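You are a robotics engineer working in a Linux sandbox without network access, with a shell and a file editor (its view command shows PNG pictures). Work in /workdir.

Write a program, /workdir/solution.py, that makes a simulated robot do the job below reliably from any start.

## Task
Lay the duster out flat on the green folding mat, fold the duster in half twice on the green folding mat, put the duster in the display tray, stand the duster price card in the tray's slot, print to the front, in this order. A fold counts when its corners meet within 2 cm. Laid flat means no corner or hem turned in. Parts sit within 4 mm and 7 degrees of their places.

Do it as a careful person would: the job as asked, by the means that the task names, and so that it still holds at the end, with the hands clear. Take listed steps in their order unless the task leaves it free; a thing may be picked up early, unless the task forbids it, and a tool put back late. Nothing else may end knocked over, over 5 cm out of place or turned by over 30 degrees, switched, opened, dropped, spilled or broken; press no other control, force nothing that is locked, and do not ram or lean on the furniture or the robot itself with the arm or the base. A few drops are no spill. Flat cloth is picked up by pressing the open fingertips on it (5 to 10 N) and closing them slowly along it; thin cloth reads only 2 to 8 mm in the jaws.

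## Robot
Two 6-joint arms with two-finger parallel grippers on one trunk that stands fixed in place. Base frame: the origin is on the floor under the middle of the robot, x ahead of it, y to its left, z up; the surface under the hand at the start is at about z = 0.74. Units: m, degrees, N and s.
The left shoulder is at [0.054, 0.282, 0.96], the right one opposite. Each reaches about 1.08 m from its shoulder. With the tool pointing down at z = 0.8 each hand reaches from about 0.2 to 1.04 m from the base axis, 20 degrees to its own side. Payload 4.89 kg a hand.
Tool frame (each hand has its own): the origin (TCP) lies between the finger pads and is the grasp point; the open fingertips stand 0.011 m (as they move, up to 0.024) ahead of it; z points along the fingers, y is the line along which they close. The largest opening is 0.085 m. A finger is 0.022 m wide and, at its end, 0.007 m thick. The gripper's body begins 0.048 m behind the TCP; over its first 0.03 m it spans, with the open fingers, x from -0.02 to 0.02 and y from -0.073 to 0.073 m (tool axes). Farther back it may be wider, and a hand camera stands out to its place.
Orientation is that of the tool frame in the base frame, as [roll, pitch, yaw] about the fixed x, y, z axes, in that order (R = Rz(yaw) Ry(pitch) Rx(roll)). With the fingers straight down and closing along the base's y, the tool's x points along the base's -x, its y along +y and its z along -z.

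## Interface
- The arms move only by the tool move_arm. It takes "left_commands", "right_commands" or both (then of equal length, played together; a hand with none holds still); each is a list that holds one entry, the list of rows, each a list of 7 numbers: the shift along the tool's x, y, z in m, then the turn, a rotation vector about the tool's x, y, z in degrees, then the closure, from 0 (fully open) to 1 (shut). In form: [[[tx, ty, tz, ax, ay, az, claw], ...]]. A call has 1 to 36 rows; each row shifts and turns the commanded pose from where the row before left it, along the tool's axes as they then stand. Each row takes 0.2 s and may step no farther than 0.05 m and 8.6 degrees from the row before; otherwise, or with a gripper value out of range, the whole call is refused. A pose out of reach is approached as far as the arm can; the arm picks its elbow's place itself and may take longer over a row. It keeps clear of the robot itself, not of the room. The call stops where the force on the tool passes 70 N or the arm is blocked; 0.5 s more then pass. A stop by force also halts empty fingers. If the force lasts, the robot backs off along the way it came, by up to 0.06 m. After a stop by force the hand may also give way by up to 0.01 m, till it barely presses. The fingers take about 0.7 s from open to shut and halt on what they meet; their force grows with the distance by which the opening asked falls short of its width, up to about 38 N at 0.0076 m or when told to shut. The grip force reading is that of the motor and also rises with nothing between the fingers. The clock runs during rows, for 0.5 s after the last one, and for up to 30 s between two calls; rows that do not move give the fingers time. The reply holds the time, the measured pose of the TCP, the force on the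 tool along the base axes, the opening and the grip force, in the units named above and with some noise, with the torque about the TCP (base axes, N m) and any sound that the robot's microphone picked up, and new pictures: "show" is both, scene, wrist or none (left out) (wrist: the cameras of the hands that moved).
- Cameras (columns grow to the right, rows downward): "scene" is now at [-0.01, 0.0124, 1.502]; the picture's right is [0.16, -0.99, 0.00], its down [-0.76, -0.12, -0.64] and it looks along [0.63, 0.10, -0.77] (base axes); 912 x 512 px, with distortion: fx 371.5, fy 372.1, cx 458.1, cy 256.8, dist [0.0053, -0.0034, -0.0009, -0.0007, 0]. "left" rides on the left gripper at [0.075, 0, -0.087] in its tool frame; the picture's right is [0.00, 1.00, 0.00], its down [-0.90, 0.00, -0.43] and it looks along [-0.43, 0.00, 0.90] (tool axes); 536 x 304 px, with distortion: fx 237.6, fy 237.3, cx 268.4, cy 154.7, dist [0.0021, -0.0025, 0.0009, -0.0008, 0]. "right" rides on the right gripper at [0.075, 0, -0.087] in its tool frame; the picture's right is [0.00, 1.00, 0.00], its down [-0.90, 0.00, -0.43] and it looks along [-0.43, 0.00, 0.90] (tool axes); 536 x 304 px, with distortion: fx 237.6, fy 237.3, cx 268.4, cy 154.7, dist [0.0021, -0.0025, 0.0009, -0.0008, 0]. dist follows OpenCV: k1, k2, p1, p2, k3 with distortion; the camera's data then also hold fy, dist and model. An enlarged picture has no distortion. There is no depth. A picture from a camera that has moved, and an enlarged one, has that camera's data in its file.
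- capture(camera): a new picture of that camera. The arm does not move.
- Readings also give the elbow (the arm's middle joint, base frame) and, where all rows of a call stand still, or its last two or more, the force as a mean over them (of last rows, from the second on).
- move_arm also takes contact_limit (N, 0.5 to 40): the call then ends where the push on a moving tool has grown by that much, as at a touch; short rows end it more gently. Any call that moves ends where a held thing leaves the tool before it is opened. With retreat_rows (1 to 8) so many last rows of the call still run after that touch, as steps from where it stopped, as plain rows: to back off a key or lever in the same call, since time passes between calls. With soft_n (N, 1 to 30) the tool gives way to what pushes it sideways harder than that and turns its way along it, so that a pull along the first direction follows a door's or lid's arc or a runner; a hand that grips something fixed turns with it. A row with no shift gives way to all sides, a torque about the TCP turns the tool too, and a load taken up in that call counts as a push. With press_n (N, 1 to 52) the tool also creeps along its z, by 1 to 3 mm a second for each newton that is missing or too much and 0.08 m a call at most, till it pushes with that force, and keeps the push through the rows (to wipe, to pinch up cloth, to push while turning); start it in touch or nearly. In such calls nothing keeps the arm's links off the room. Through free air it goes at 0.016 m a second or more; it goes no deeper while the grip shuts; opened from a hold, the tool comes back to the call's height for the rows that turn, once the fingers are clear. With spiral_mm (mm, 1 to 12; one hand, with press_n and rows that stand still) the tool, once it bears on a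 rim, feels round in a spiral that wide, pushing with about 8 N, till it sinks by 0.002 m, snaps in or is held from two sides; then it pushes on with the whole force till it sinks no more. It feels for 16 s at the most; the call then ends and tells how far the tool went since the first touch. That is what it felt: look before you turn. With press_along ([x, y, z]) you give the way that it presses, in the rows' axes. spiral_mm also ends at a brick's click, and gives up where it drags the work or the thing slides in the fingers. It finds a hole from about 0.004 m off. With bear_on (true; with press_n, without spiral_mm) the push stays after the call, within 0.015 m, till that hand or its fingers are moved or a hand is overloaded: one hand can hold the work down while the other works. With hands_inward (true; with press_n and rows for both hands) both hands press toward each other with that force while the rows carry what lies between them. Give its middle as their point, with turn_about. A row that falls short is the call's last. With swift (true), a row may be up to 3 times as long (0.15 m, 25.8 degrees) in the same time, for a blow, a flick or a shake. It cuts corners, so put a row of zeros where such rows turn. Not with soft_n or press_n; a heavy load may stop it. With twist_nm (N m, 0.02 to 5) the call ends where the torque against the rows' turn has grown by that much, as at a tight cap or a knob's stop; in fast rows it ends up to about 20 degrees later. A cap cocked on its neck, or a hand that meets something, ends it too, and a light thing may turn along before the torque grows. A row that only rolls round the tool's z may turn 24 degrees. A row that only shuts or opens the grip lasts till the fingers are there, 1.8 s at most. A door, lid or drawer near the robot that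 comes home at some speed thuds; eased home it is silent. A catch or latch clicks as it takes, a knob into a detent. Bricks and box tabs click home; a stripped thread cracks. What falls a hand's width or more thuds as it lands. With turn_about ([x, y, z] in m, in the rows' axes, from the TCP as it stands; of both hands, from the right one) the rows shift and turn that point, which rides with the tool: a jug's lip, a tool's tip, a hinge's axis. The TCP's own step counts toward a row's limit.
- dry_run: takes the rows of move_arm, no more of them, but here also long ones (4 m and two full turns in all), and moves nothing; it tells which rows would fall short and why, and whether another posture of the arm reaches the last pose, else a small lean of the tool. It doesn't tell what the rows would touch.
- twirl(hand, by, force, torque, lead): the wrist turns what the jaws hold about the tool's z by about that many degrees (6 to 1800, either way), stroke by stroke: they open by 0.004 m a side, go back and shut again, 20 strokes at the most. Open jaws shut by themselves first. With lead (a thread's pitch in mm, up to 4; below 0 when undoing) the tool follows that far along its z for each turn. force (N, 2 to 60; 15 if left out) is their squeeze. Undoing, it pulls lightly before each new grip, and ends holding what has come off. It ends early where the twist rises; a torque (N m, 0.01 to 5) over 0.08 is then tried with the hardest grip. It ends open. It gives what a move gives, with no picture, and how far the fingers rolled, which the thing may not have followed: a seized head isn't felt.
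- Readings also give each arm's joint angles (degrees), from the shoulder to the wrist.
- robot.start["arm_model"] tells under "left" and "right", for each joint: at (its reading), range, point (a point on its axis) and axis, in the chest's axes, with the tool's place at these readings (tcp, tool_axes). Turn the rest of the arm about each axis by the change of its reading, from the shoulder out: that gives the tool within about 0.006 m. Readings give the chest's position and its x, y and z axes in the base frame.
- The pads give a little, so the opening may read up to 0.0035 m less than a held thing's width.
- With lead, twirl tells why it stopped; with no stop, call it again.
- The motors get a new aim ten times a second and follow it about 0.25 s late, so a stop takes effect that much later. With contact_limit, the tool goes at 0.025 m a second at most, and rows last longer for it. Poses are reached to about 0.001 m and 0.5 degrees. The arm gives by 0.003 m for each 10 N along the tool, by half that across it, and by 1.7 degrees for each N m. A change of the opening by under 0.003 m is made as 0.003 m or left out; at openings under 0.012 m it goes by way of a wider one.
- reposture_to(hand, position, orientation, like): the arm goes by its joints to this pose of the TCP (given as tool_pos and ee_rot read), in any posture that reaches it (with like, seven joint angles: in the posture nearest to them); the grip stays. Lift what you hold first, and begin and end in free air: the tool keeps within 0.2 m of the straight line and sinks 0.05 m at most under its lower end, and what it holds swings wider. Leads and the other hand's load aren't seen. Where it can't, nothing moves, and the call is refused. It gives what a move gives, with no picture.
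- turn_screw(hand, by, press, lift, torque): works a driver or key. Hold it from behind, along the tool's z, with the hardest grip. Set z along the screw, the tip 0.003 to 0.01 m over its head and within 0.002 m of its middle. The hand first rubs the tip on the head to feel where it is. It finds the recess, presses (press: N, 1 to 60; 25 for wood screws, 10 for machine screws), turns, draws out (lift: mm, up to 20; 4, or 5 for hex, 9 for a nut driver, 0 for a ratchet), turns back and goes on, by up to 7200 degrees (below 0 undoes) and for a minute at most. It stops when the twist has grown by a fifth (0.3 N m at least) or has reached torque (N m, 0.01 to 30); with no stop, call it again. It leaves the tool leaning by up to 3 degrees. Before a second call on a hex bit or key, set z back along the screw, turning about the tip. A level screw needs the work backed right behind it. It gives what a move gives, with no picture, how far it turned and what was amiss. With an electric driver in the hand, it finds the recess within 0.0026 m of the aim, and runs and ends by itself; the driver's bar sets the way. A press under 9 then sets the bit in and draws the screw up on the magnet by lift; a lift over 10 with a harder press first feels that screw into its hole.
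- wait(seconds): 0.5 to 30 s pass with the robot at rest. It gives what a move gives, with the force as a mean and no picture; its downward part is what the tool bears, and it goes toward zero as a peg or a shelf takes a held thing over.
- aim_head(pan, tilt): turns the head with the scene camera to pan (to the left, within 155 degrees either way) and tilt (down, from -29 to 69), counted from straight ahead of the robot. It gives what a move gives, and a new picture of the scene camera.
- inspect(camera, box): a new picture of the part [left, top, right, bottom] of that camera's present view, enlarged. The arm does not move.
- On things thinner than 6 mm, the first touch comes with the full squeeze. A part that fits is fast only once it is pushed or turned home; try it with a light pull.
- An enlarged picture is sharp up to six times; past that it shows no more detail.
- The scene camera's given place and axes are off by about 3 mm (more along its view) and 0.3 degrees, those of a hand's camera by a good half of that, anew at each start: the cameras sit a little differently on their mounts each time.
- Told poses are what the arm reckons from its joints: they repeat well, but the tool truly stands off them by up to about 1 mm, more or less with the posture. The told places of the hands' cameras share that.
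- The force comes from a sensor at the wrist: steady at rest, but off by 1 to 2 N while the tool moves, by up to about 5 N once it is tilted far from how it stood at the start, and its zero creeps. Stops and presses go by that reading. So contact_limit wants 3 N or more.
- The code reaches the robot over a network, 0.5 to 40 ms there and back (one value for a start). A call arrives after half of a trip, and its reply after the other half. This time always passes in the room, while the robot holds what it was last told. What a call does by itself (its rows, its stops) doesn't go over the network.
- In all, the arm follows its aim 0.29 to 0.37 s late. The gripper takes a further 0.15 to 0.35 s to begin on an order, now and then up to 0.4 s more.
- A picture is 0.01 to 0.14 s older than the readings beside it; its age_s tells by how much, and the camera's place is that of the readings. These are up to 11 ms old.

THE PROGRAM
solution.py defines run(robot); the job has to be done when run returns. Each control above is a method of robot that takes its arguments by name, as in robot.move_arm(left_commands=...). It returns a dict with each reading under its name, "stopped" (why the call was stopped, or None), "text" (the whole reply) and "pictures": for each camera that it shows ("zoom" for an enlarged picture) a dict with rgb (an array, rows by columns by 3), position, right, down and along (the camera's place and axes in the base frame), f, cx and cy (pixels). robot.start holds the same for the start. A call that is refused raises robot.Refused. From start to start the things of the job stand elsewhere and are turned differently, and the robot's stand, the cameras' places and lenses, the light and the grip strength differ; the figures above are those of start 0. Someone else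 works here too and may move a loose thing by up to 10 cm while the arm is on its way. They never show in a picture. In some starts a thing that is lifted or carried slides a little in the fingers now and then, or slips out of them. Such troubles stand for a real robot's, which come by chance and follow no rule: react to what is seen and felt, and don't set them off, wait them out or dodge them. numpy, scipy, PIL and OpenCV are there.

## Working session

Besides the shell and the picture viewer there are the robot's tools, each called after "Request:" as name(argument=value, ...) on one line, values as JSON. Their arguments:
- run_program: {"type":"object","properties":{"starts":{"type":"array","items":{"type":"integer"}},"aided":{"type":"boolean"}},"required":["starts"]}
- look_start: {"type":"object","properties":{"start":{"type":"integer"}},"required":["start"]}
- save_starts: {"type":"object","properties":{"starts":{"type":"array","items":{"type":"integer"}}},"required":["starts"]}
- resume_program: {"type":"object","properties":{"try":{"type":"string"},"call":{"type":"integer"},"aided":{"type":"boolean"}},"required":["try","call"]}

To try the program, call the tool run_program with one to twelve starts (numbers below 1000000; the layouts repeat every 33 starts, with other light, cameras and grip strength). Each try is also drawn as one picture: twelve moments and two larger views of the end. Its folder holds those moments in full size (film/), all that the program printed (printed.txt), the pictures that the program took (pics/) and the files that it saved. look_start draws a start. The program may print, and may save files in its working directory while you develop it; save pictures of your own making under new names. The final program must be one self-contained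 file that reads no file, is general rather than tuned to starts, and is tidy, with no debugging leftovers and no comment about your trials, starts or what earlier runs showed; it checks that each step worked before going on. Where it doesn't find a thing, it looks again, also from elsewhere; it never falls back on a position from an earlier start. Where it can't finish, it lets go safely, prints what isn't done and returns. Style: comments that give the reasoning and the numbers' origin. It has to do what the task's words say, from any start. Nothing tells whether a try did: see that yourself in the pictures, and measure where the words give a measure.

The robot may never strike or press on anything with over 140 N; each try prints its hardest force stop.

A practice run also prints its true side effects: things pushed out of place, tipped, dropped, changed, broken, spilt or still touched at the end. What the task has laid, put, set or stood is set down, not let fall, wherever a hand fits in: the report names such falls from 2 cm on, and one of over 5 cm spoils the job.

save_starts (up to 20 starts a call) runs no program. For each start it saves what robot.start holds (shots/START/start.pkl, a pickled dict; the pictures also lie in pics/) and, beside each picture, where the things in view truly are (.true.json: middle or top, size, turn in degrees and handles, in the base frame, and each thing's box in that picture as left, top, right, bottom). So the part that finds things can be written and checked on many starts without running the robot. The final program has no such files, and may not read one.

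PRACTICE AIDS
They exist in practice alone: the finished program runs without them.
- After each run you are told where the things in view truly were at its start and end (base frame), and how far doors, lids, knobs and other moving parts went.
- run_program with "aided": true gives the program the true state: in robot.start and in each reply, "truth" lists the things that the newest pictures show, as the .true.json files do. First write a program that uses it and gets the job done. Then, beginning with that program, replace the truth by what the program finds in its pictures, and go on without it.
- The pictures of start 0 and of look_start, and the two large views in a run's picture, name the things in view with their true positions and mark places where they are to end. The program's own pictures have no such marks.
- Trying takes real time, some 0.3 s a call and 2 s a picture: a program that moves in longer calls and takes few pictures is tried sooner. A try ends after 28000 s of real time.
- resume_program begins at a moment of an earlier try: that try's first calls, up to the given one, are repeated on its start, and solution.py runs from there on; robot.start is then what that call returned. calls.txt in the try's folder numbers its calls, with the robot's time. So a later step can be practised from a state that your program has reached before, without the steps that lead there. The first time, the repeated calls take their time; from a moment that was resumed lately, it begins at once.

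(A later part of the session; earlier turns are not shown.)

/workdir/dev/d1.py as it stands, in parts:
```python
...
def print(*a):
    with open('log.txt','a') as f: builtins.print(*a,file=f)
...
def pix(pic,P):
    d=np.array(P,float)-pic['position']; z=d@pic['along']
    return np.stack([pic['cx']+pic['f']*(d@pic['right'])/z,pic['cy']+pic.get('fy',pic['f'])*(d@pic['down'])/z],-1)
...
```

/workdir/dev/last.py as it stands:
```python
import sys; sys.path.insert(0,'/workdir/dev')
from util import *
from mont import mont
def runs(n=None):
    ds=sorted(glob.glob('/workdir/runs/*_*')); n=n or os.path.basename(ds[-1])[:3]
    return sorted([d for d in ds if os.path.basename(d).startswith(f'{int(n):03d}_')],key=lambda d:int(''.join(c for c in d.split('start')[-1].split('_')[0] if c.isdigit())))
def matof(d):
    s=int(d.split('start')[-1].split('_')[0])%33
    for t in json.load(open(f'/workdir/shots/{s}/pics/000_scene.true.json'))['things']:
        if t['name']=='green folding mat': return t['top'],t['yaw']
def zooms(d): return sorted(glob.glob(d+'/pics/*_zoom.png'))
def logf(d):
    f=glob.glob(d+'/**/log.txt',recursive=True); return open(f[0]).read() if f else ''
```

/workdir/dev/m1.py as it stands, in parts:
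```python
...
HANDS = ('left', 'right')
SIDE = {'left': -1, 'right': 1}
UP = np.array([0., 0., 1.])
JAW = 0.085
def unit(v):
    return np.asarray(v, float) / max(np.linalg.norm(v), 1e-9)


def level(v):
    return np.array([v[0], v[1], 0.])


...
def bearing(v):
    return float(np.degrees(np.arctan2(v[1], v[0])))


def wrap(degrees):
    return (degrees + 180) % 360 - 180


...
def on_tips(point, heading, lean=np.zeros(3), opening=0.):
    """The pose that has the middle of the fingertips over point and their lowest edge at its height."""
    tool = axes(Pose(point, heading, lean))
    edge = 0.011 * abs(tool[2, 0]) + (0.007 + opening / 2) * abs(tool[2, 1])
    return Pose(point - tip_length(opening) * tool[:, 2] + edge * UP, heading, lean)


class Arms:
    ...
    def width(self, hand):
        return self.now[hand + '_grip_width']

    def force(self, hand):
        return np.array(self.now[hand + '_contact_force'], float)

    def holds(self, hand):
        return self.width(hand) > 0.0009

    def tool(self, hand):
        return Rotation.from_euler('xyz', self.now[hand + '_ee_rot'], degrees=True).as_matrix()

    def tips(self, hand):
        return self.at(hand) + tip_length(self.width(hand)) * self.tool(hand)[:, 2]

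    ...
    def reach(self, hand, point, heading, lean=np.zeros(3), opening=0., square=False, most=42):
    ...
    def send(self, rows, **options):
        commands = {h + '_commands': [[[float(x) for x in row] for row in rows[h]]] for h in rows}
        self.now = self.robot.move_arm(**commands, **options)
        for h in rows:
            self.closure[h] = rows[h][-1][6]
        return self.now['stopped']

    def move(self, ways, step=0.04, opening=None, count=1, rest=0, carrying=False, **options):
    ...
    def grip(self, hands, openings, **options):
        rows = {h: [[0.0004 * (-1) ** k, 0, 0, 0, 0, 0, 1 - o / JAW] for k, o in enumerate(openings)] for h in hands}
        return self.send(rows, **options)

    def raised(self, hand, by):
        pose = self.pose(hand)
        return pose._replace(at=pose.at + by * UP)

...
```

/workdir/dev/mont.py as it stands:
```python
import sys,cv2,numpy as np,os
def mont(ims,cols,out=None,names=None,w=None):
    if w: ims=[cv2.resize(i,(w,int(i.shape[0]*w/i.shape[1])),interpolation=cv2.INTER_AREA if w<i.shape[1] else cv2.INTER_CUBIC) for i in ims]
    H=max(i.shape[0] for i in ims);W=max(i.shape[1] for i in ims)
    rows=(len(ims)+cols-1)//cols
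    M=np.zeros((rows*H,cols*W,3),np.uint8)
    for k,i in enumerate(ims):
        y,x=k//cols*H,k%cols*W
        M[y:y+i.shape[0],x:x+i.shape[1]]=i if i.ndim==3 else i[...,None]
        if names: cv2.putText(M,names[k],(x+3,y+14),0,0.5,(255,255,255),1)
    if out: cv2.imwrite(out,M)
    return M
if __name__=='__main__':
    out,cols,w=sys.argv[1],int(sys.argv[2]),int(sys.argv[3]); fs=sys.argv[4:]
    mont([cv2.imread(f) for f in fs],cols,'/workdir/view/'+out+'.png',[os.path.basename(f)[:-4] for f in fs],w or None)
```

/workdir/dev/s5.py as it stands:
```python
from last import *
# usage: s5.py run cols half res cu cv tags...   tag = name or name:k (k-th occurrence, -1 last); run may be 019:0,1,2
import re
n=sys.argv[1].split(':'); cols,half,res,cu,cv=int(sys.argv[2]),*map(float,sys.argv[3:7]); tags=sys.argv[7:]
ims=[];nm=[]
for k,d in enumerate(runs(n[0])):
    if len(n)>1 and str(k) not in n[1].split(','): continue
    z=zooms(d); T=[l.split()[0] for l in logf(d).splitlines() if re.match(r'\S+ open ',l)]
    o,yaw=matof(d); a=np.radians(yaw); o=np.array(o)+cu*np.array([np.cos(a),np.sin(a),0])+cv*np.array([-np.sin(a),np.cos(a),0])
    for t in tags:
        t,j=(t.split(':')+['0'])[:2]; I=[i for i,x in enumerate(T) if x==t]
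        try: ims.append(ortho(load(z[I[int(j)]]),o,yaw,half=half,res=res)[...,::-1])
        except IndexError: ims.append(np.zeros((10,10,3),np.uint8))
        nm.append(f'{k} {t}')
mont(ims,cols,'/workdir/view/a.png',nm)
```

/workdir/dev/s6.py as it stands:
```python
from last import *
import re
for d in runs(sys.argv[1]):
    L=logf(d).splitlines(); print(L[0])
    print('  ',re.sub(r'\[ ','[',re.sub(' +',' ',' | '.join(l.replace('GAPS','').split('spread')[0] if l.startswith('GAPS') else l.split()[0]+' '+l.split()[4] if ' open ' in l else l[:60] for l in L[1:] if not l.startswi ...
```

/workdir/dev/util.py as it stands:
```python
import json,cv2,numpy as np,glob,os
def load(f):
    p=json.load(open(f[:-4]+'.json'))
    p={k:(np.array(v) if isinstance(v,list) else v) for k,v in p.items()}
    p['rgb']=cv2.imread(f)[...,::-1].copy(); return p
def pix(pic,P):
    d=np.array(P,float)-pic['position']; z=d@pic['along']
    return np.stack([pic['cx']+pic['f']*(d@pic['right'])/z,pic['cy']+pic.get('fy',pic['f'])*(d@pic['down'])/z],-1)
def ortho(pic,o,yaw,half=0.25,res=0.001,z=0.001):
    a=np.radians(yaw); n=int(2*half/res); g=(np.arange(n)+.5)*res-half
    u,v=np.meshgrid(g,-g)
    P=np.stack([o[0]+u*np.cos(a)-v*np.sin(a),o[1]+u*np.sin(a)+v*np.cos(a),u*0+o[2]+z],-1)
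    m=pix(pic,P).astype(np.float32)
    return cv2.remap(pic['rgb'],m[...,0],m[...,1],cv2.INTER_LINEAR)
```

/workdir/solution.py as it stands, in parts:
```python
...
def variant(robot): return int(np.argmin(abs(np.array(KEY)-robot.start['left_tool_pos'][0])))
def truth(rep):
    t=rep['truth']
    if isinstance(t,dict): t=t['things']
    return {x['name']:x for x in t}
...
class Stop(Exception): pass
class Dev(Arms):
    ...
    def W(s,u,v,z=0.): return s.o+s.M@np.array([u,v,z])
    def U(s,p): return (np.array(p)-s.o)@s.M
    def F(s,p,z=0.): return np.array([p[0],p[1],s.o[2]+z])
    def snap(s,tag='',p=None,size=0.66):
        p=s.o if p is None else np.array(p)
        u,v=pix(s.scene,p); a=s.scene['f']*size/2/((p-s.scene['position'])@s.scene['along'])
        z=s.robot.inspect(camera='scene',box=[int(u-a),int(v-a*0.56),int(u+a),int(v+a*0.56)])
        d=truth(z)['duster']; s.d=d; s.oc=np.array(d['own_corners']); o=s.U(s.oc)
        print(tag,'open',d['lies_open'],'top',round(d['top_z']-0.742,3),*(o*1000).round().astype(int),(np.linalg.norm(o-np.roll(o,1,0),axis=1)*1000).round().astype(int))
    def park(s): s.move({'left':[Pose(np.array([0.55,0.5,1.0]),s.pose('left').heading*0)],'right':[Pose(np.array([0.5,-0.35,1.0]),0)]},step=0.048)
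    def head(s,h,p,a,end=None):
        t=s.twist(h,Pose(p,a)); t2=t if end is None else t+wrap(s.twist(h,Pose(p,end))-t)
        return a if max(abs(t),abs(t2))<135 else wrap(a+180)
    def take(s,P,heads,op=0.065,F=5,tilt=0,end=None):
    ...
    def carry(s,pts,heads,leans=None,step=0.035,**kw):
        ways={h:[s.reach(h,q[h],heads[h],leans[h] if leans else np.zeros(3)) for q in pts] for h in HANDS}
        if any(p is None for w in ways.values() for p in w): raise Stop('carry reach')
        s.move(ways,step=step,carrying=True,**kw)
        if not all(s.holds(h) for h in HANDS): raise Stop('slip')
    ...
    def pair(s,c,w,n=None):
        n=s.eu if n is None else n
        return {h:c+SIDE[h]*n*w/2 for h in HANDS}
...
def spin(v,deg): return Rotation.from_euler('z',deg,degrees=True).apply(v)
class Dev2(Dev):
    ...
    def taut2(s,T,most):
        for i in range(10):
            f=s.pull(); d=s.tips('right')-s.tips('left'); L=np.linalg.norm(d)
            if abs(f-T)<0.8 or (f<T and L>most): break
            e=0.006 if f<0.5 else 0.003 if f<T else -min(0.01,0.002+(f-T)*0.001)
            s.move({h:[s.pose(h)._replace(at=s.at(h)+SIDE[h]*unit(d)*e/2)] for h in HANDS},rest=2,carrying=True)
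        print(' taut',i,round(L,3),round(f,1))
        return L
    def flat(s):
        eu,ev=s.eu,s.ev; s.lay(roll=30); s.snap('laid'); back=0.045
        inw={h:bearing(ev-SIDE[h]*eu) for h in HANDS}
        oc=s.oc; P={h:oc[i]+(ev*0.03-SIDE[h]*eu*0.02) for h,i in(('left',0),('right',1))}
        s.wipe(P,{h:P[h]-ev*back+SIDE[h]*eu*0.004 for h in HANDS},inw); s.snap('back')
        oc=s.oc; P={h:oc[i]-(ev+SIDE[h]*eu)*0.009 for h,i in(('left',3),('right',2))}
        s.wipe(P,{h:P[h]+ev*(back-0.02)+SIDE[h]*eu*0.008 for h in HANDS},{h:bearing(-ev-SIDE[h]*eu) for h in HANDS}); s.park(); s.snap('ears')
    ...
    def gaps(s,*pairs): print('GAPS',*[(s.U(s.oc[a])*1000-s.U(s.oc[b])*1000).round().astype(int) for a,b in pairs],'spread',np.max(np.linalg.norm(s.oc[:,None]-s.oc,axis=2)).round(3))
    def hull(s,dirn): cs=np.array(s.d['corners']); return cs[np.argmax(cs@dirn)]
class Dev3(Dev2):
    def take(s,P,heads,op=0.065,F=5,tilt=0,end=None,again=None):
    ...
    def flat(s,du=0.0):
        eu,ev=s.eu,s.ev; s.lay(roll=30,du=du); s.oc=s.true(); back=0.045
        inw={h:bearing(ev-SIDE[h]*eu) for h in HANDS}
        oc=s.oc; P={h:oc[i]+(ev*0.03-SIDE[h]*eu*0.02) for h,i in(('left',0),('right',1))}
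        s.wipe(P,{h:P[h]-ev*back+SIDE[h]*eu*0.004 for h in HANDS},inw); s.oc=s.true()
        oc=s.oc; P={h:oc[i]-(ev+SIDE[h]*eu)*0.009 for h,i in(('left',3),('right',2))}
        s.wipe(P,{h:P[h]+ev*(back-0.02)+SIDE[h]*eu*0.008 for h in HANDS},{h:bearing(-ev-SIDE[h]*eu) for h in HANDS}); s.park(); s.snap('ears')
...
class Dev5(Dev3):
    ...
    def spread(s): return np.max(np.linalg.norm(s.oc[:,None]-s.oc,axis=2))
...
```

```bash
cd /workdir; python3 dev/s6.py 23; python3 dev/s5.py 23 4 0.24 0.0013 0.06 -0.04 fold1 shifted
```

```text
0 over 0.02 lean 88 {}
   fold1 0.014 | [1 4 -2] [3 3 -7] | nudged 0.008 | [1 1 -2] [1 1 -6] | apex 0.158 | shifted 0.016 | [-4 26 3] [11 27 -7] | MOVE stopped in row 3 (left hand): the arm was blocked (arm | MOVE 0.081 | face left 0.0 [54. -261. 65.] 0.431 [-2.6 2.2 -3.1] | MOVE 0.156 | MOVE 0.158 | face right 0.0 [218. -258. 136.] 0.728 [0.6 0.5 -3.2] | gripped 0.016 | STOPPED face | t 161.8 real 510
1 over 0.02 lean 88 {'op': 0.075, 'roll': -25}
   fold1 0.017 | [23 13 0] [43 15 -4] | nudged 0.015 | [4 -7 -2] [-1 -6 -3] | nudged 0.011 | [-1 -1 -2] [1 1 -4] | apex 0.157 | shifted 0.042 | [-15 37 7] [29 32 -1] | MOVE 0.124 | MOVE 0.127 | face left 0.0 [85. -255. 119.] 0.413 [-0.4 0.8 -0.4] | MOVE 0.154 | MOVE 0.156 | face right 0.0 [225. -259. 138.] 0.702 [0.1 -1.1 0.6] | gripped 0.042 | STOPPED face | t 182.1 real 618
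2 over 0.028 lean 88 {'op': 0.05, 'd': 0.02, 'roll': 20}
   fold1 0.009 | [1 4 -2] [0 0 -5] | apex 0.159 | shifted 0.018 | [-2 39 11] [18 36 -4] | MOVE stopped in row 19 (left hand): the arm was blocked (arm | MOVE 0.084 | face left 0.0 [51. -262. 68.] 0.432 [-1.8 -4.4 2. ] | MOVE 0.156 | MOVE 0.159 | face right 0.0 [218. -259. 136.] 0.729 [0.4 0.4 0.3] | gripped 0.018 | STOPPED face | t 133.3 real 405
3 over 0.028 lean 88 {}
   fold1 0.008 | [1 1 -2] [1 1 -5] | apex 0.158 | shifted 0.019 | [4 37 13] [17 35 -5] | MOVE 0.076 | MOVE 0.082 | face left 0.0 [54. -261. 66.] 0.432 [-2. 0.2 3.6] | MOVE 0.157 | MOVE 0.159 | face right 0.0 [217. -257. 137.] 0.73 [-4.1 2.1 0.5] | gripped 0.019 | STOPPED face | t 121.8 real 380
4 over 0.02 lean 70 {'op': 0.075, 'roll': -25}
   fold1 0.019 | [51 1 0] [42 0 -6] | nudged 0.007 | [-1 3 -2] [3 1 -3] | apex 0.158 | shifted 0.023 | [14 14 -1] [23 24 -1] | MOVE 0.048 | MOVE 0.056 | face left 0.0 [77. -257. 37.] 0.286 [-3.5 -2.3 -4.2] | MOVE 0.144 | MOVE 0.147 | face right 0.0 [223. -259. 134.] 0.624 [1.2 0.7 1.7] | gripped 0.023 | STOPPED face | t 138.5 real 451
5 over 0.02 lean 70 {'op': 0.05, 'd': 0.02, 'roll': 20}
   fold1 0.013 | [-1 1 -2] [-2 1 -9] | nudged 0.01 | [0 -1 -1] [1 -1 -6] | apex 0.158 | shifted 0.018 | [-4 28 3] [16 31 -8] | face left 0.0 [53. -216. -0.] 0.3 [1.7 1. 1.5] | MOVE 0.152 | MOVE 0.154 | face right 0.0 [216. -257. 139.] 0.644 [0.7 0.3 -0.3] | gripped 0.018 | STOPPED face | t 140.6 real 442
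6 over 0.028 lean 70 {}
   fold1 0.01 | [-1 1 -1] [0 0 -7] | apex 0.158 | shifted 0.018 | [-4 34 10] [18 34 -8] | MOVE 0.03 | face left 0.0017 [54. -216. 0.] 0.299 [-2.8 0.3 0.7] | MOVE 0.151 | MOVE 0.154 | face right 0.0 [218. -259. 137.] 0.643 [0.9 0.4 -3.5] | gripped 0.02 | STOPPED face | t 123.8 real 425
7 over 0.028 lean 70 {'op': 0.075, 'roll': -25}
   fold1 0.021 | [17 18 0] [54 18 -1] | nudged 0.023 | [4 -11 -1] [-4 -10 -6] | nudged 0.009 | [-1 1 -2] [3 0 -5] | apex 0.158 | shifted 0.039 | [-20 45 13] [28 35 -2] | MOVE 0.053 | MOVE 0.06 | face left 0.0 [81. -257. 42.] 0.283 [-1.4 -2.2 -0.3] | MOVE 0.143 | MOVE 0.144 | face right 0.0 [226. -259. 132.] 0.619 [-3. -1.2 -0.8] | gripped 0.039 | STOPPED face | t 157.4 real 530
```

View /workdir/view/a.png

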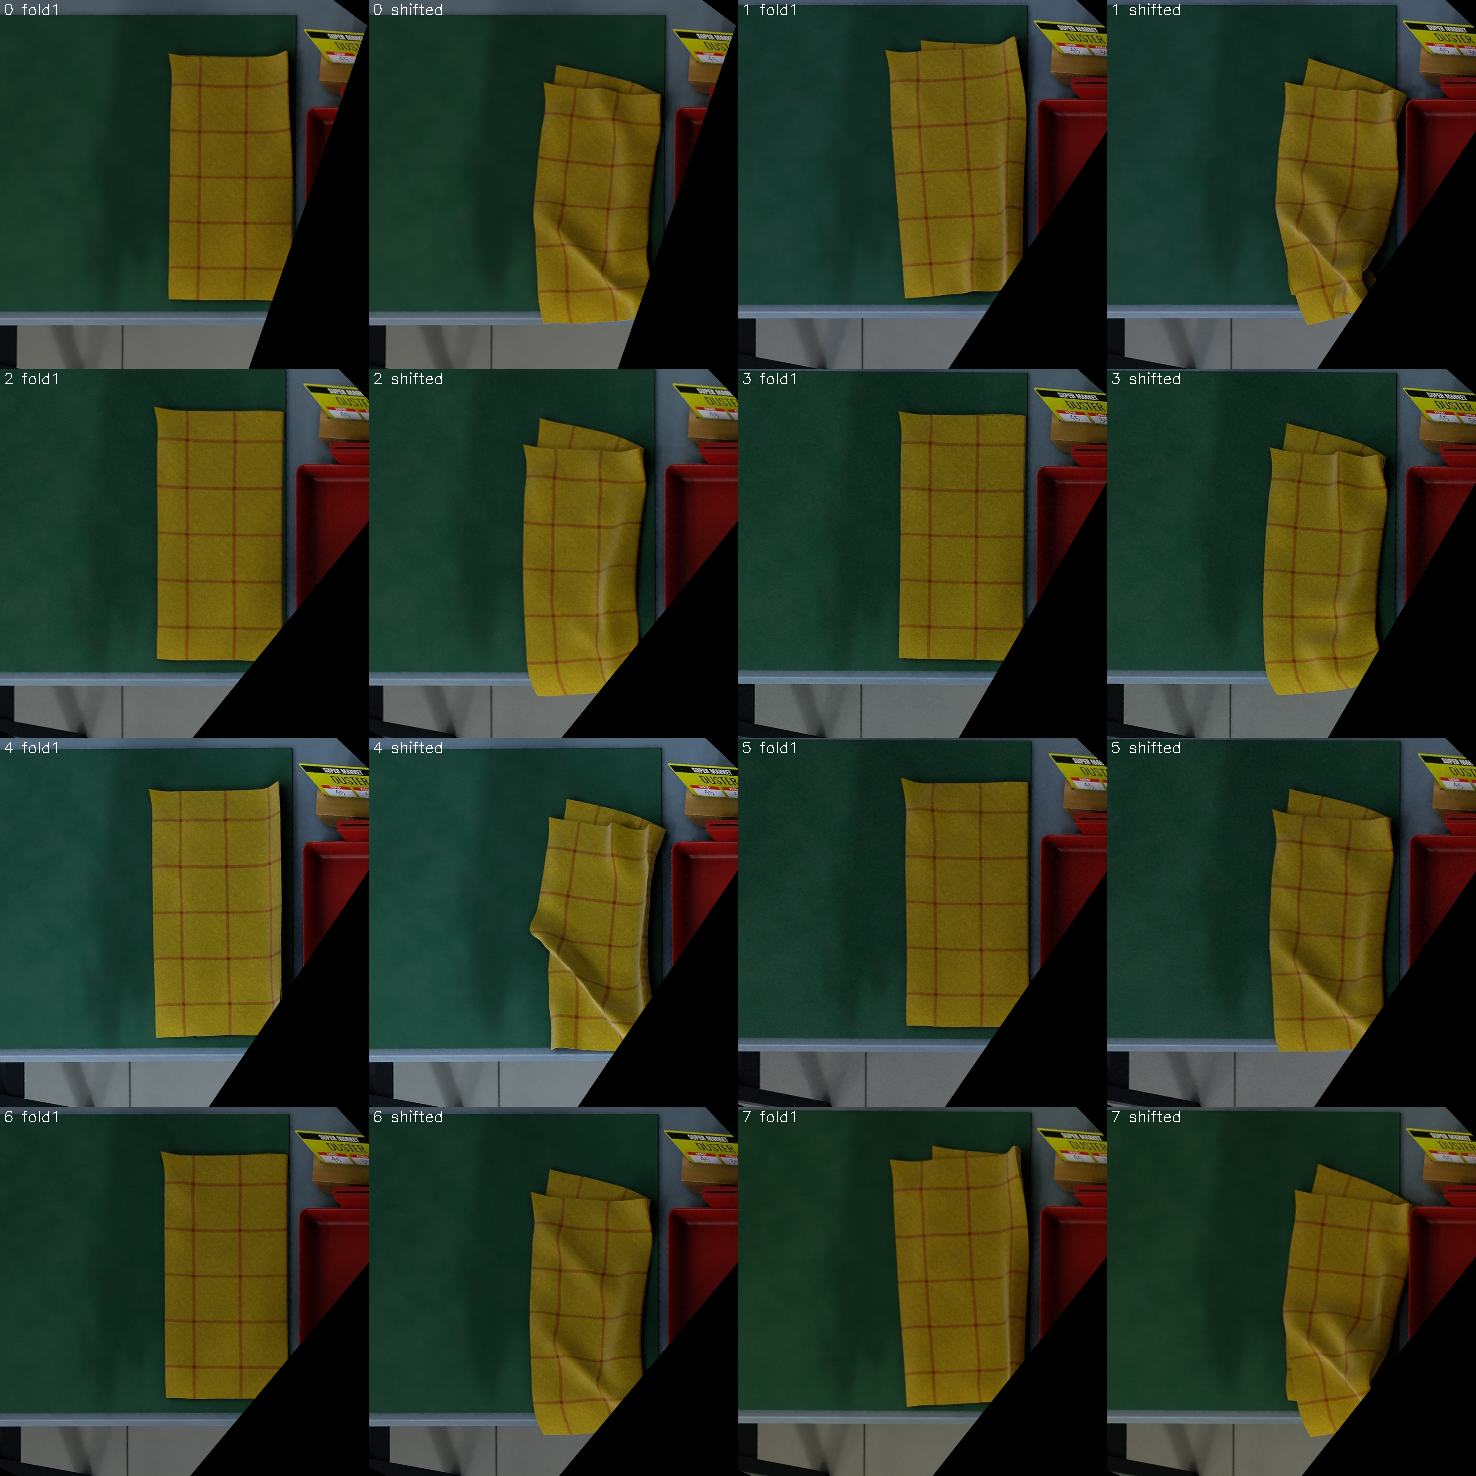

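```bash
cd /workdir; ls runs/023_start33/pics | head -20; grep -n "blocked\|short" runs/023_start33/calls.txt | head; python3 - <<'E'
import sys; sys.path.insert(0,'dev')
from last import *
fs=sorted(glob.glob('runs/023_start33/pics/*_right.png'))
print(fs)
ims=[cv2.resize(cv2.imread(f),None,fx=1.5,fy=1.5,interpolation=cv2.INTER_CUBIC) for f in fs[:6]]
mont(ims,2,'view/a.png',[os.path.basename(f) for f in fs[:6]])
E
```

```text
000_left.json
000_left.png
000_right.json
000_right.png
000_scene.json
000_scene.png
001_right.json
001_right.png
002_right.json
002_right.png
003_right.json
003_right.png
005_right.json
005_right.png
006_right.json
006_right.png
024_zoom.json
024_zoom.png
029_zoom.json
029_zoom.png
['runs/023_start33/pics/000_right.png', 'runs/023_start33/pics/001_right.png', 'runs/023_start33/pics/002_right.png', 'runs/023_start33/pics/003_right.png', 'runs/023_start33/pics/005_right.png', 'runs/023_start33/pics/006_right.png']
```

View /workdir/view/a.png

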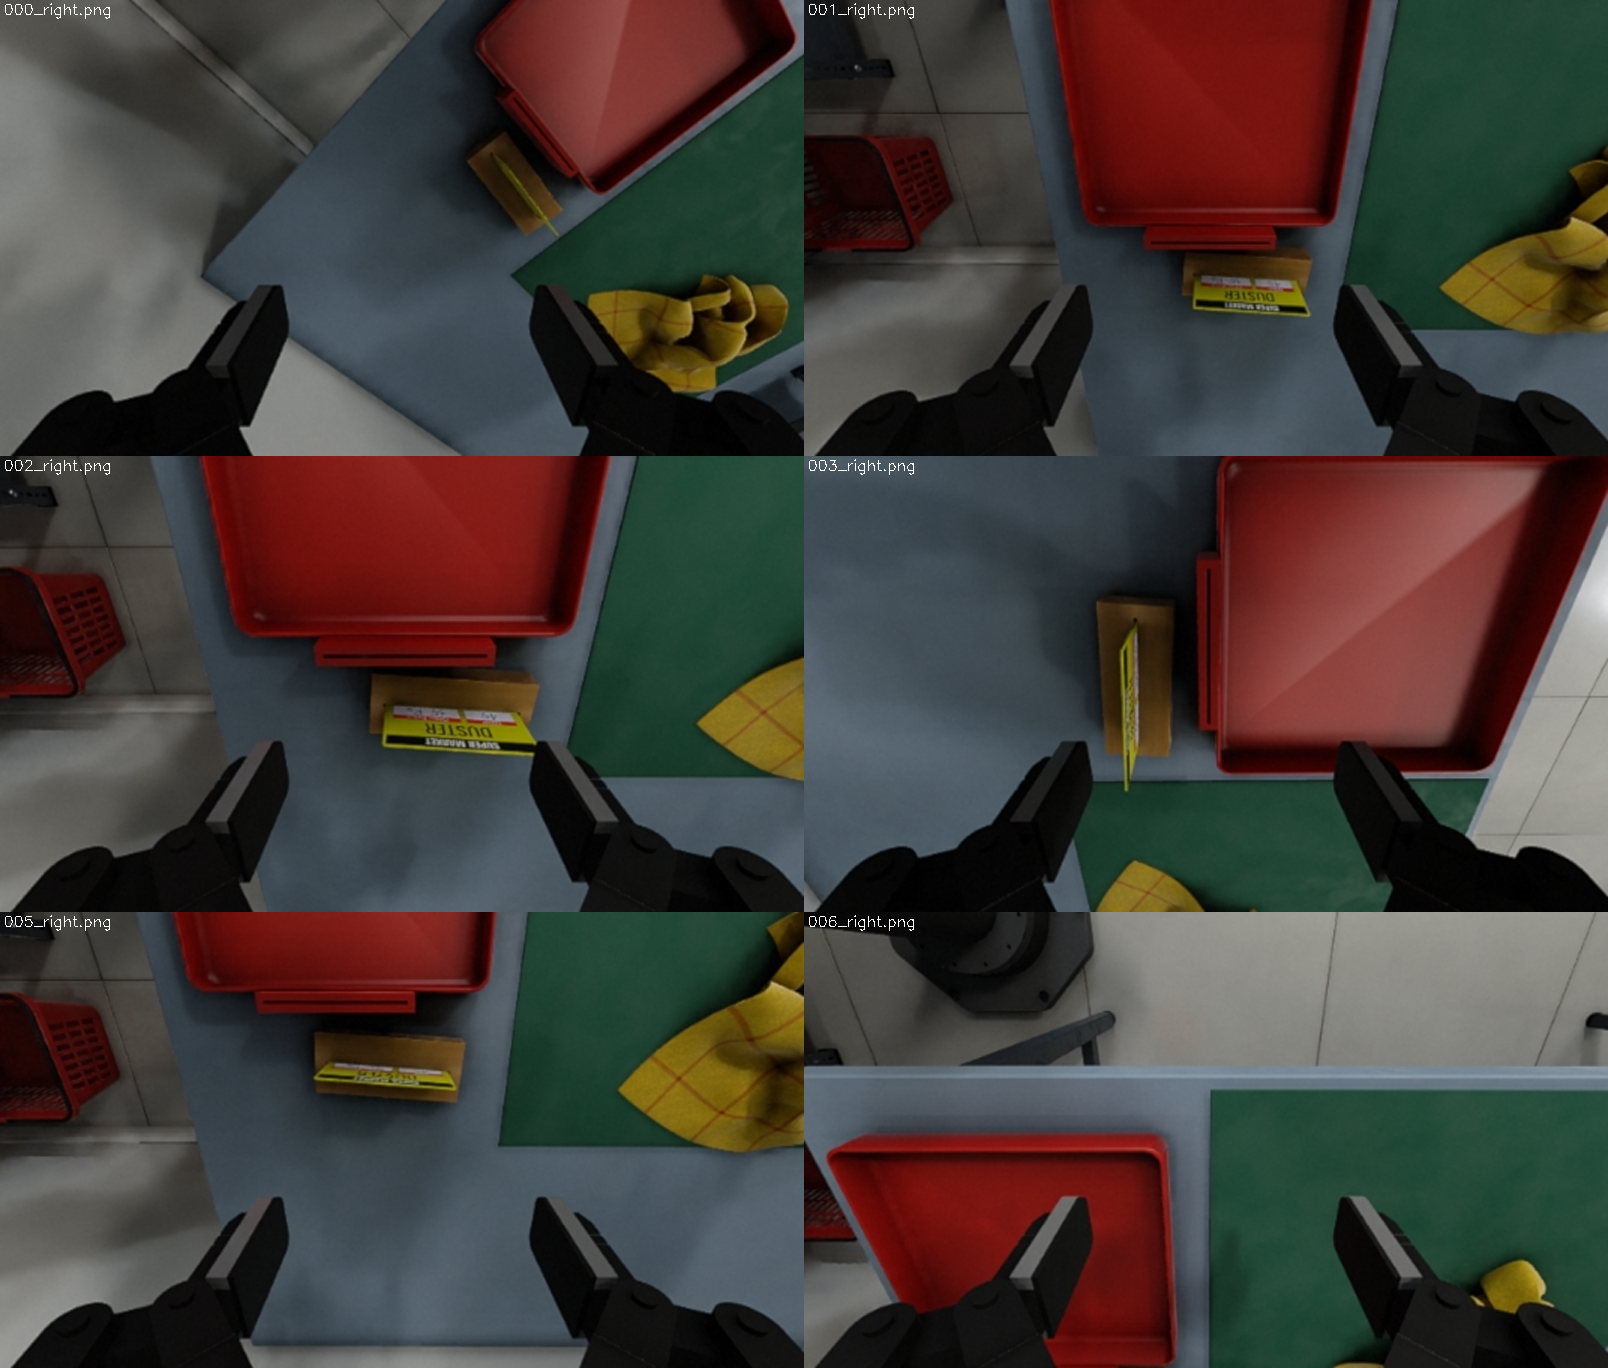

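```bash
cd /workdir; python3 - <<'E'
import sys; sys.path.insert(0,'dev')
from last import *
np.set_printoptions(precision=4,suppress=True)
P={k:load(f'runs/023_start33/pics/{k:03d}_right.png') for k in (1,2,3,5,6)}
o=np.array([0.776,0.206,0.742]); a=np.radians(-135); M=np.array([[np.cos(a),np.sin(a),0],[-np.sin(a),np.cos(a),0],[0,0,1]])
def tri(obs):
    A=0;b=0
    for k,(u,v) in obs.items():
        p=P[k]; d=p['along']+p['right']*(u-p['cx'])/p['f']+p['down']*(v-p['cy'])/p.get('fy',p['f']); d/=np.linalg.norm(d)
        N=np.eye(3)-np.outer(d,d); A=A+N; b=b+N@p['position']
    X=np.linalg.solve(A,b); return M@(X-o),[(pix(P[k],X)-obs[k]).round(1) for k in obs]
print('slot +u',tri({2:(214.4,132.8),3:(269.7,73),5:(175,59)}))
print('slot -u',tri({2:(324.4,132.8),3:(269,177),5:(272.4,59)}))
print('block back +u',tri({2:(209.5,140),3:(262,64.5),5:(170,66.5)}))
print('block back -u',tri({2:(330,140),3:(263,183),5:(276.5,66.5)}))
print(M@(np.array([0.497,0.005,0.744])-o), M@(np.array([0.502,0.001,0.765])-o))
ims=[]
for z in (0.035,0.042,0.048):
  for k in (1,2,3):
    im=ortho(P[k],o+M.T@np.array([0.339,0.03,0]),-135,half=0.13,res=0.0005,z=z)[...,::-1].copy(); ims.append(im)
    for g in range(20,520,40): cv2.line(im,(g,0),(g,6),(255,255,255)); cv2.line(im,(0,g),(6,g),(255,255,255))
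mont(ims,3,'view/a.png',[f'{z} {k}' for z in (0.035,0.042,0.048) for k in (1,2,3)])
E
cat shots/0/pics/000_right.true.json | head -80
```

```text
slot +u (array([0.3894, 0.0592, 0.0441]), [array([-0.7, -1.4]), array([-2.2,  1.6]), array([-0.8, -0.6])])
slot -u (array([0.2876, 0.0596, 0.0425]), [array([-0.4, -1.6]), array([-1.4,  1.1]), array([-0.6, -0.1])])
block back +u (array([0.3955, 0.0662, 0.044 ]), [array([-1.7, -1.6]), array([-3. ,  2.3]), array([-0.4, -1. ])])
block back -u (array([0.2828, 0.066 , 0.046 ]), [array([-0.7, -1. ]), array([-1.5,  1. ]), array([-0.2, -0.9])])
[ 0.3394 -0.0552  0.002 ] [ 0.3387 -0.0488  0.023 ]
{"time_s": 0.0, "things": [{"name": "duster", "centre": [0.859, 0.192, 0.759], "corners": [[0.803, 0.039, 0.743], [0.917, 0.073, 0.743], [0.993, 0.248, 0.743], [0.787, 0.285, 0.747]], "top_z": 0.804, "own_corners": [[0.842, 0.275, 0.743], [0.771, 0.186, 0.743], [0.803, 0.039, 0.743], [0.993, 0.248, 0.743]], "lies_open": 0.41, "box": [334, 198, 457, 270]}, {"name": "green folding mat", "top": [0.776, 0.206, 0.742], "size": [0.4, 0.39], "yaw": -135.0}, {"name": "tray", "top": [0.497, 0.005, 0.744], "size": [0.214, 0.214], "yaw": -135.0}, {"name": "duster price card", "centre": [0.64, -0.088, 0.782], "size": [0.098, 0.001, 0.072], "yaw": -139.0, "tilt": 2, "foot_top_z": [0.746, 0.818], "box": [254, 123, 295, 177]}, {"name": "card stand", "centre": [0.641, -0.089, 0.752], "size": [0.12, 0.05, 0.024], "yaw": -139.0, "tilt": 0, "foot_top_z": [0.74, 0.764], "box": [240, 107, 305, 174]}, {"name": "display tray", "centre": [0.502, 0.001, 0.765], "size": [0.22, 0.232, 0.05], "yaw": -135.0, "tilt": 0, "foot_top_z": [0.74, 0.79], "box": [236, -1, 440, 149]}]}
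```

View /workdir/view/a.png

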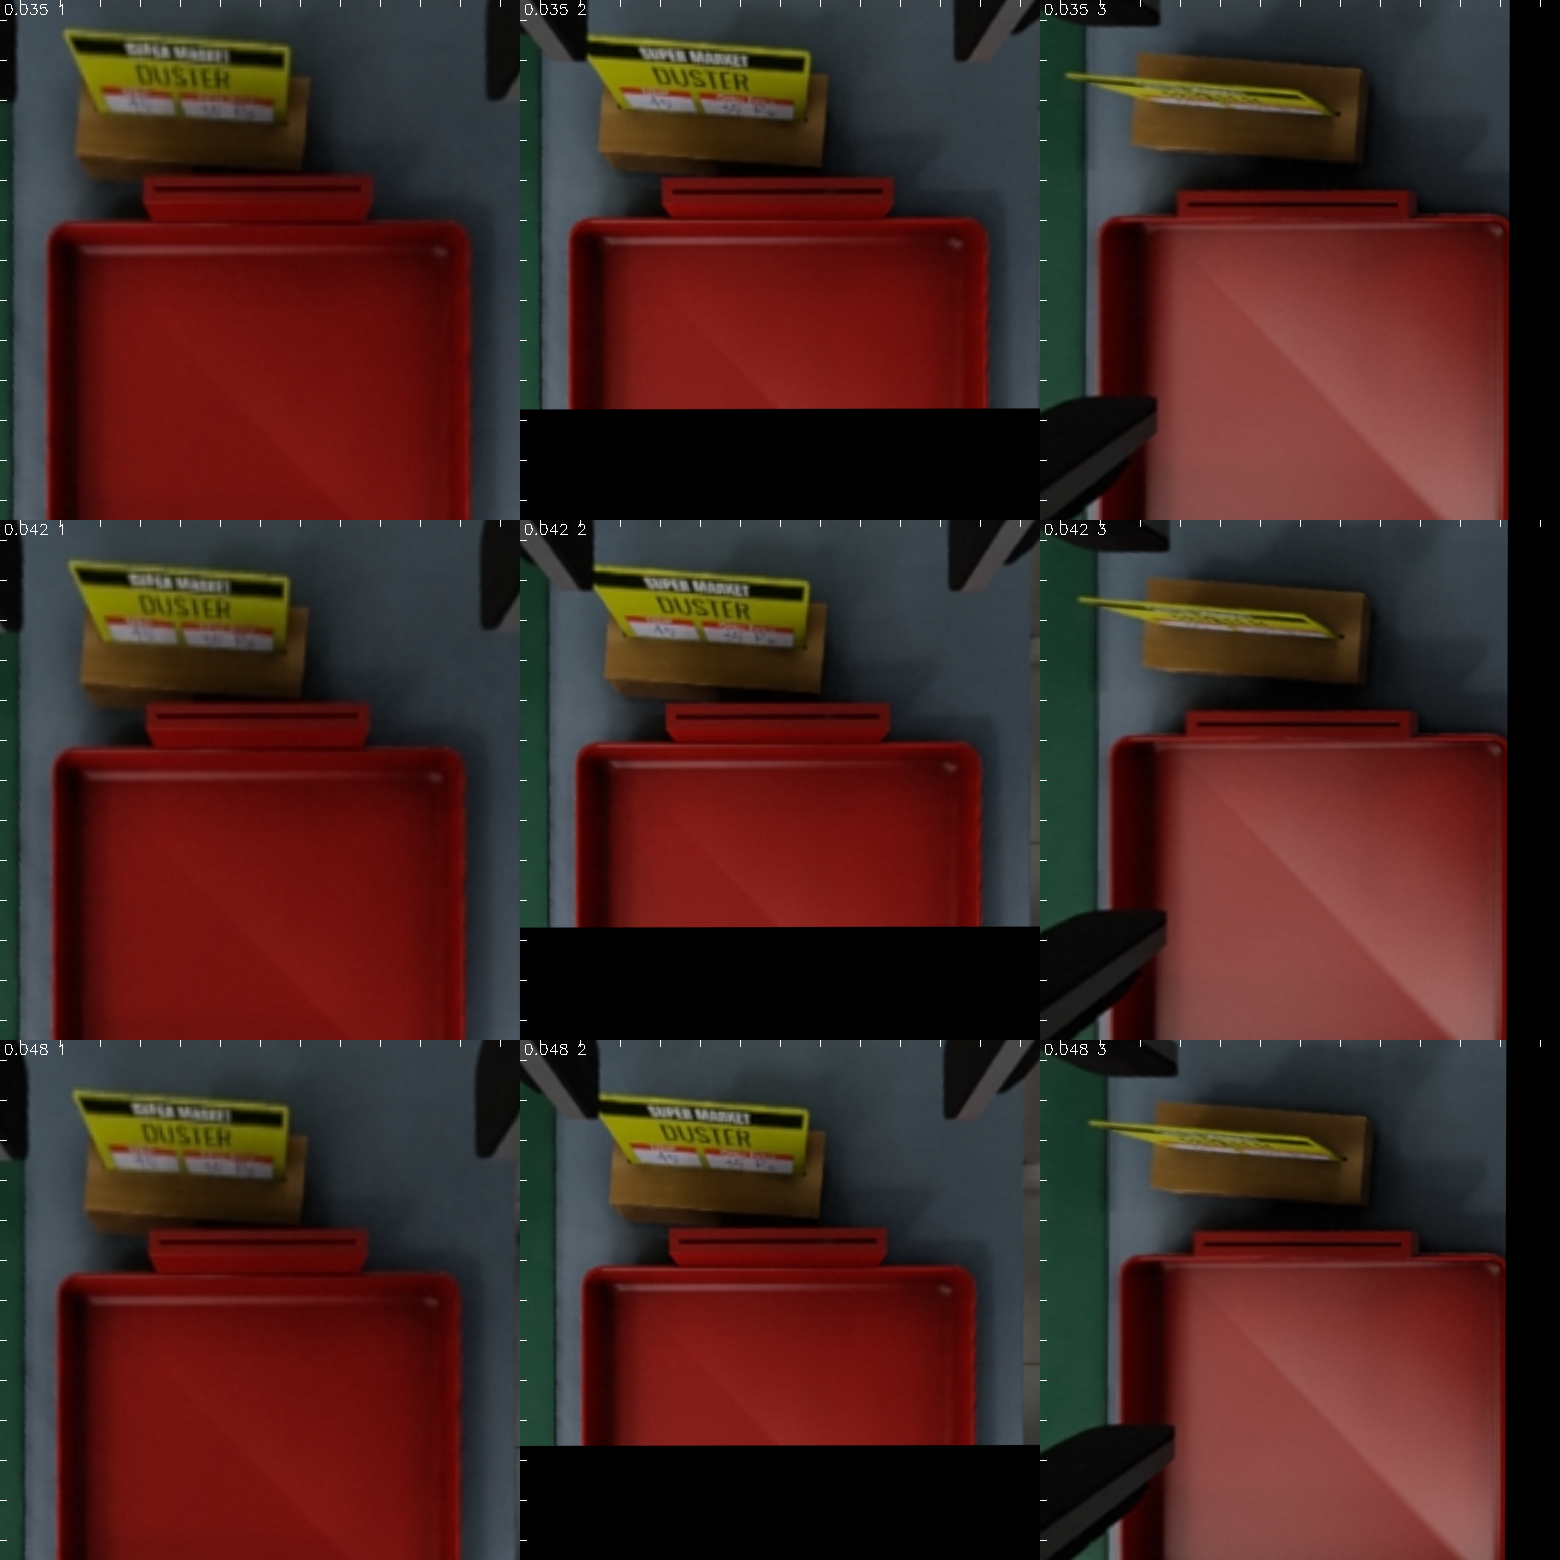

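```bash
cd /workdir; cat > dev/d7.py <<'E'
class Dev7(Dev6):
    def drape(s,c,e,w,n,got,leans,z0=0.,op=0.04,low=0.008,roll=0):
        at=lambda x,z:s.pair(c+e*x+(z+z0)*UP,w,n)
        s.carry([at(0.01,0.155),at(0.05,0.115),at(0.11,0.06)],got,leans,step=0.02)
        s.carry([at(0.155,0.022),at(0.178,low)],got,{h:leans[h]+e*roll for h in HANDS},step=0.02)
        s.grip(HANDS,[op]*3); s.move({h:[s.raised(h,0.1)] for h in HANDS}); s.park()
    def mid1(s,stag,op=0.055,F=7,d=0.014,u0=-0.01,vc=-0.02,T=2,roll=15):
        eu,ev=s.eu,s.ev; oc=s.oc; a=(oc[0]+oc[3])/2; b=(oc[1]+oc[2])/2; n=unit(level(b-a)); hd={h:bearing(-SIDE[h]*n) for h in HANDS}
        end={h:bearing(-SIDE[h]*ev) for h in HANDS}; off=np.cross(UP,n)*stag/2
        got=s.take({'left':a+n*d+off,'right':b-n*d+off},hd,op=op,F=F,end=end); w=np.linalg.norm(s.tips('left')-s.tips('right')); c=s.F((a+b)/2)
        s.carry([s.pair(c+0.185*UP,w,n)],got,step=0.025); w=s.taut2(T,w+0.02); turn=wrap(bearing(ev)-bearing(n)); c1=s.W(u0,vc)
        ways={h:[s.reach(h,s.pair(c+(c1-c)*t+0.185*UP,w,spin(n,turn*t))[h],got[h]+turn*t) for t in np.linspace(0,1,7)[1:]] for h in HANDS}
        s.move(ways,step=0.025,carrying=True,rest=3); got={h:got[h]+turn for h in HANDS}; w=s.taut2(T,w+0.01)
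        s.drape(c1,eu,w,ev,got,{h:0*eu for h in HANDS},roll=-roll); s.snap('fold1'); s.gaps((3,0),(2,1))
    def pinch2(s,spec,F):
        # spec: hand -> (point, heading, lean, opening, shift while closing)
        out={}
        for h,(P,hd,le,op,sh,z) in spec.items():
            out[h]=on_tips(s.F(P,z),s.head(h,P,hd),le,op)
        up=lambda h,z:out[h]._replace(at=out[h].at+z*UP)
        s.move({h:[up(h,0.08)] for h in spec})
        s.send({h:[[0]*6+[1-spec[h][3]/JAW]]*2 for h in spec})
        s.move({h:[up(h,0.025),up(h,0.008),up(h,0)] for h in spec})
        rows={}
        for h,(P,hd,le,op,sh,z) in spec.items():
            d=s.tool(h).T@sh/10; w=lambda k:np.array([0.0003*(-1)**k,0,0])
            rows[h]=[[*w(k),0,0,0,1-op/JAW] for k in range(6)]+[[*(w(k)+d*(k>0)),0,0,0,1-op*max(0,1-(k+1)/10)/JAW] for k in range(11)]+[[*w(k+1),0,0,0,1] for k in range(3)]
        st=s.send(rows,press_n=F)
        if st or max(s.width(h) for h in spec)>0.016: print('again',st,[s.width(h) for h in spec]); s.grip(list(spec),[0]*6,press_n=F)
        w0=[s.width(h) for h in spec]; z=[round(s.U(s.tips(h))[2],4) for h in spec]
        s.move({h:[s.raised(h,0.012)] for h in spec}); print('pinch2',w0,z,[s.width(h) for h in spec])
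        if not all(s.holds(h) for h in spec): raise Stop('pinch2')
        return {h:out[h].heading for h in spec}
    def card(s):
        h='right'; s.move({h:[on_tips(s.W(0.3,0.1,0.2),bearing(-s.eu))]},opening=0.03,show='wrist')
        c=truth(s.now)['duster price card']; ce=np.array(c['centre']); t=truth(robot0.start)['tray']; slot=np.array(t['top'])+s.ev*0.115; slot[2]=0.79
        top=np.array([ce[0],ce[1],0.818]); hd=c['yaw']+180; p=on_tips(top-0.02*UP,hd)
        s.move({h:[p._replace(at=p.at+0.05*UP)]},show='wrist',rest=2); s.move({h:[p]},step=0.02); s.grip([h],[0.015,0.005,0,0,0]); print('card',s.width(h),s.force(h))
        s.move({h:[s.raised(h,0.07)]},step=0.015,carrying=True,show='wrist',rest=2); print('lifted',s.width(h),s.force(h),truth(s.now).get('duster price card'))
        q=on_tips(slot+0.052*UP,bearing(-s.eu)); s.move({h:[q._replace(at=q.at+0.025*UP),q._replace(at=q.at+0.006*UP)]},step=0.02,carrying=True,show='wrist',rest=2)
        s.robot.inspect(camera=h,box=[168,40,368,240]); print('over',truth(s.now).get('duster price card'),slot)
        s.move({h:[q._replace(at=q.at-0.04*UP)]},step=0.003,contact_limit=4,carrying=True,show='wrist'); print('depth',round(q.at[2]-s.at(h)[2],4),s.force(h),s.now['stopped'])
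        s.grip([h],[0.02]*3); s.move({h:[s.raised(h,0.08)]},show='wrist',rest=2); print('end',truth(s.now).get('duster price card'))
E
cat > dev/e17.py <<'E'
V=[('B',12,20,5,0.05,7),('B',12,20,5,0.035,10),('B',12,10,3,0.05,7),('B',12,0,-12,0.05,7),('B',6,20,2,0.05,7),('B',0,20,0,0.05,7),
   ('B',12,30,6,0.05,7),('B',16,20,8,0.05,10),('F',0,8,30,0.045,7),('F',6,14,30,0.045,7),('F',12,8,35,0.035,7),('B',12,-12,-11,0.05,7)]
def go(s,k):
    eu,ev=s.eu,s.ev; kind,stag,a,e_,op,F=V[k]; print(k,V[k],'re',k%3)
    s.flat(); s.mid1(stag/1000,roll=[0,-20][k%2])
    oc=s.oc; A=(oc[0]+oc[1])/2; B=(oc[2]+oc[3])/2; m=unit(level(oc[1]+oc[2]-oc[0]-oc[3])); n=-np.cross(UP,m); vc=(A+B)/2
    A=A+m*((vc-A)@m); apex=(0.317-stag/1000)/2+stag/1000-0.001
    if kind=='B': L=(A+n*(e_/1000+0.011*np.cos(np.radians(a))),bearing(n),n*a,op,0*n,0.002)
    else: L=(A+n*(e_/1000-op/2),bearing(m),-n*a,op,n*op/2,0.002)
    le={'left':n*max(a if kind=='B' else 0,0),'right':-n*(20 if a<15 or kind=='F' else 12)}
    if kind=='F' or a<0: le['right']=-n*30
    got=s.pinch2({'left':L,'right':(A+n*(apex-0.014),bearing(-n),le['right'],min(op,0.05),0*n,0.005)},F)
    w=np.linalg.norm(s.tips('left')-s.tips('right')); c=s.F((s.tips('left')+s.tips('right'))/2); le={'left':n*14,'right':-n*14}
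    s.carry([s.pair(c+0.06*UP,w,n)],got,le,step=0.02,show='wrist'); w=s.taut2(1.2,w+0.015)
    c1=s.W(s.U(c)[0],0.085); s.carry([s.pair(c+0.185*UP,w,n),s.pair(c1+0.185*UP,w,eu)],got,le,step=0.025,rest=3); s.snap('hang'); print('w',round(w,3),[s.width(h) for h in HANDS])
    s.drape(c1,-ev,w,eu,got,le,low=0.012,roll=[0,20][k//2%2]); s.snap('fold2'); s.gaps((3,0),(2,0),(1,0))
    if s.spread()>0.06: return
    a=s.hull(-eu-ev); b=s.hull(eu-ev); cs=np.array(s.d['corners']); print('hull',s.U(a),s.U(b)); P={'left':a,'right':b}; r=k%3
    if r==0: spec={h:(P[h]-SIDE[h]*eu*0.016+ev*0.0,bearing(-SIDE[h]*eu),le[h]+ev*10,0.045,ev*0.022,0.004) for h in HANDS}
    if r==1: spec={h:(P[h]+unit(ev-SIDE[h]*eu)*0.022,bearing(ev-SIDE[h]*eu),unit(ev-SIDE[h]*eu)*12,0.075,0*ev,0.004) for h in HANDS}
    if r==2: spec={h:(P[h]-SIDE[h]*eu*0.016+ev*0.005,bearing(-SIDE[h]*eu),le[h]+ev*15,0.04,0*ev,0.004) for h in HANDS}
    got=s.pinch2(spec,7)
    w=np.linalg.norm(s.tips('left')-s.tips('right')); c=s.F((s.tips('left')+s.tips('right'))/2); c1=s.W(0.339,0.035)
    s.carry([s.pair(c+ev*x+z*UP,w) for x,z in((0.03,0.08),(0.08,0.16),(0.1,0.22))]+[s.pair(c1-ev*0.02+0.22*UP,w)],got,le,step=0.025); w=s.taut2(1,w+0.01); s.snap('lifted',s.W(0.3,0))
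    s.carry([s.pair(c1-ev*0.01+0.17*UP,w)],got,le,step=0.02)
    s.drape(c1,-ev,w,eu,got,le,low=0.014,op=0.03); s.snap('tray',s.W(0.3,0)); s.gaps((3,0),(2,0),(1,0))
def run(robot):
    global robot0; robot0=robot
    s=Dev7(robot); t=time.time(); k=variant(robot)
    try: go(s,k)
    except Stop as e:
        print('STOPPED',e); s.grip(HANDS,[0.04]*3); s.move({h:[s.raised(h,0.1)] for h in HANDS}); s.park(); s.snap('end')
    if k%4==0: s.card()
    print('t',s.now['t'],'real',round(time.time()-t))
E
cat dev/m1.py dev/d[123567].py dev/e17.py > solution.py; python3 -c "import solution"; python3 - <<'E'
import pickle
d=pickle.load(open('/workdir/shots/0/start.pkl','rb')); print(d.keys())
E
```

```text
dict_keys(['stopped', 'text', 't', 'left_tool_pos', 'left_ee_rot', 'left_contact_force', 'left_torque', 'left_grip_width', 'left_grasp_force', 'left_joint angles', 'left_elbow', 'right_tool_pos', 'right_ee_rot', 'right_contact_force', 'right_torque', 'right_grip_width', 'right_grasp_force', 'right_joint angles', 'right_elbow', 'chest position', 'chest axes', 'head pan, tilt', 'pictures', 'arm_model'])
```

```bash
cd /workdir; sed -i "s/bearing(m),-n\*a,op,n\*op\/2/bearing(m),n*a,op,n*op\/2/; s/roll=\[0,-20\]\[k%2\]/roll=[0,20][k%2]/; s/roll=\[0,20\]\[k\/\/2%2\]/roll=[0,-20][k\/\/2%2]/; s/('B',12,0,-12/('B',12,0,-13/; s/('B',12,-12,-11/('B',12,-12,-14/" dev/e17.py; grep -n "roll\|n\*op" dev/e17.py; cat dev/m1.py dev/d[123567].py dev/e17.py > solution.py; python3 -c "import solution"
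```

```text
5:    s.flat(); s.mid1(stag/1000,roll=[0,20][k%2])
9:    else: L=(A+n*(e_/1000-op/2),bearing(m),n*a,op,n*op/2,0.002)
16:    s.drape(c1,-ev,w,eu,got,le,low=0.012,roll=[0,-20][k//2%2]); s.snap('fold2'); s.gaps((3,0),(2,0),(1,0))
```

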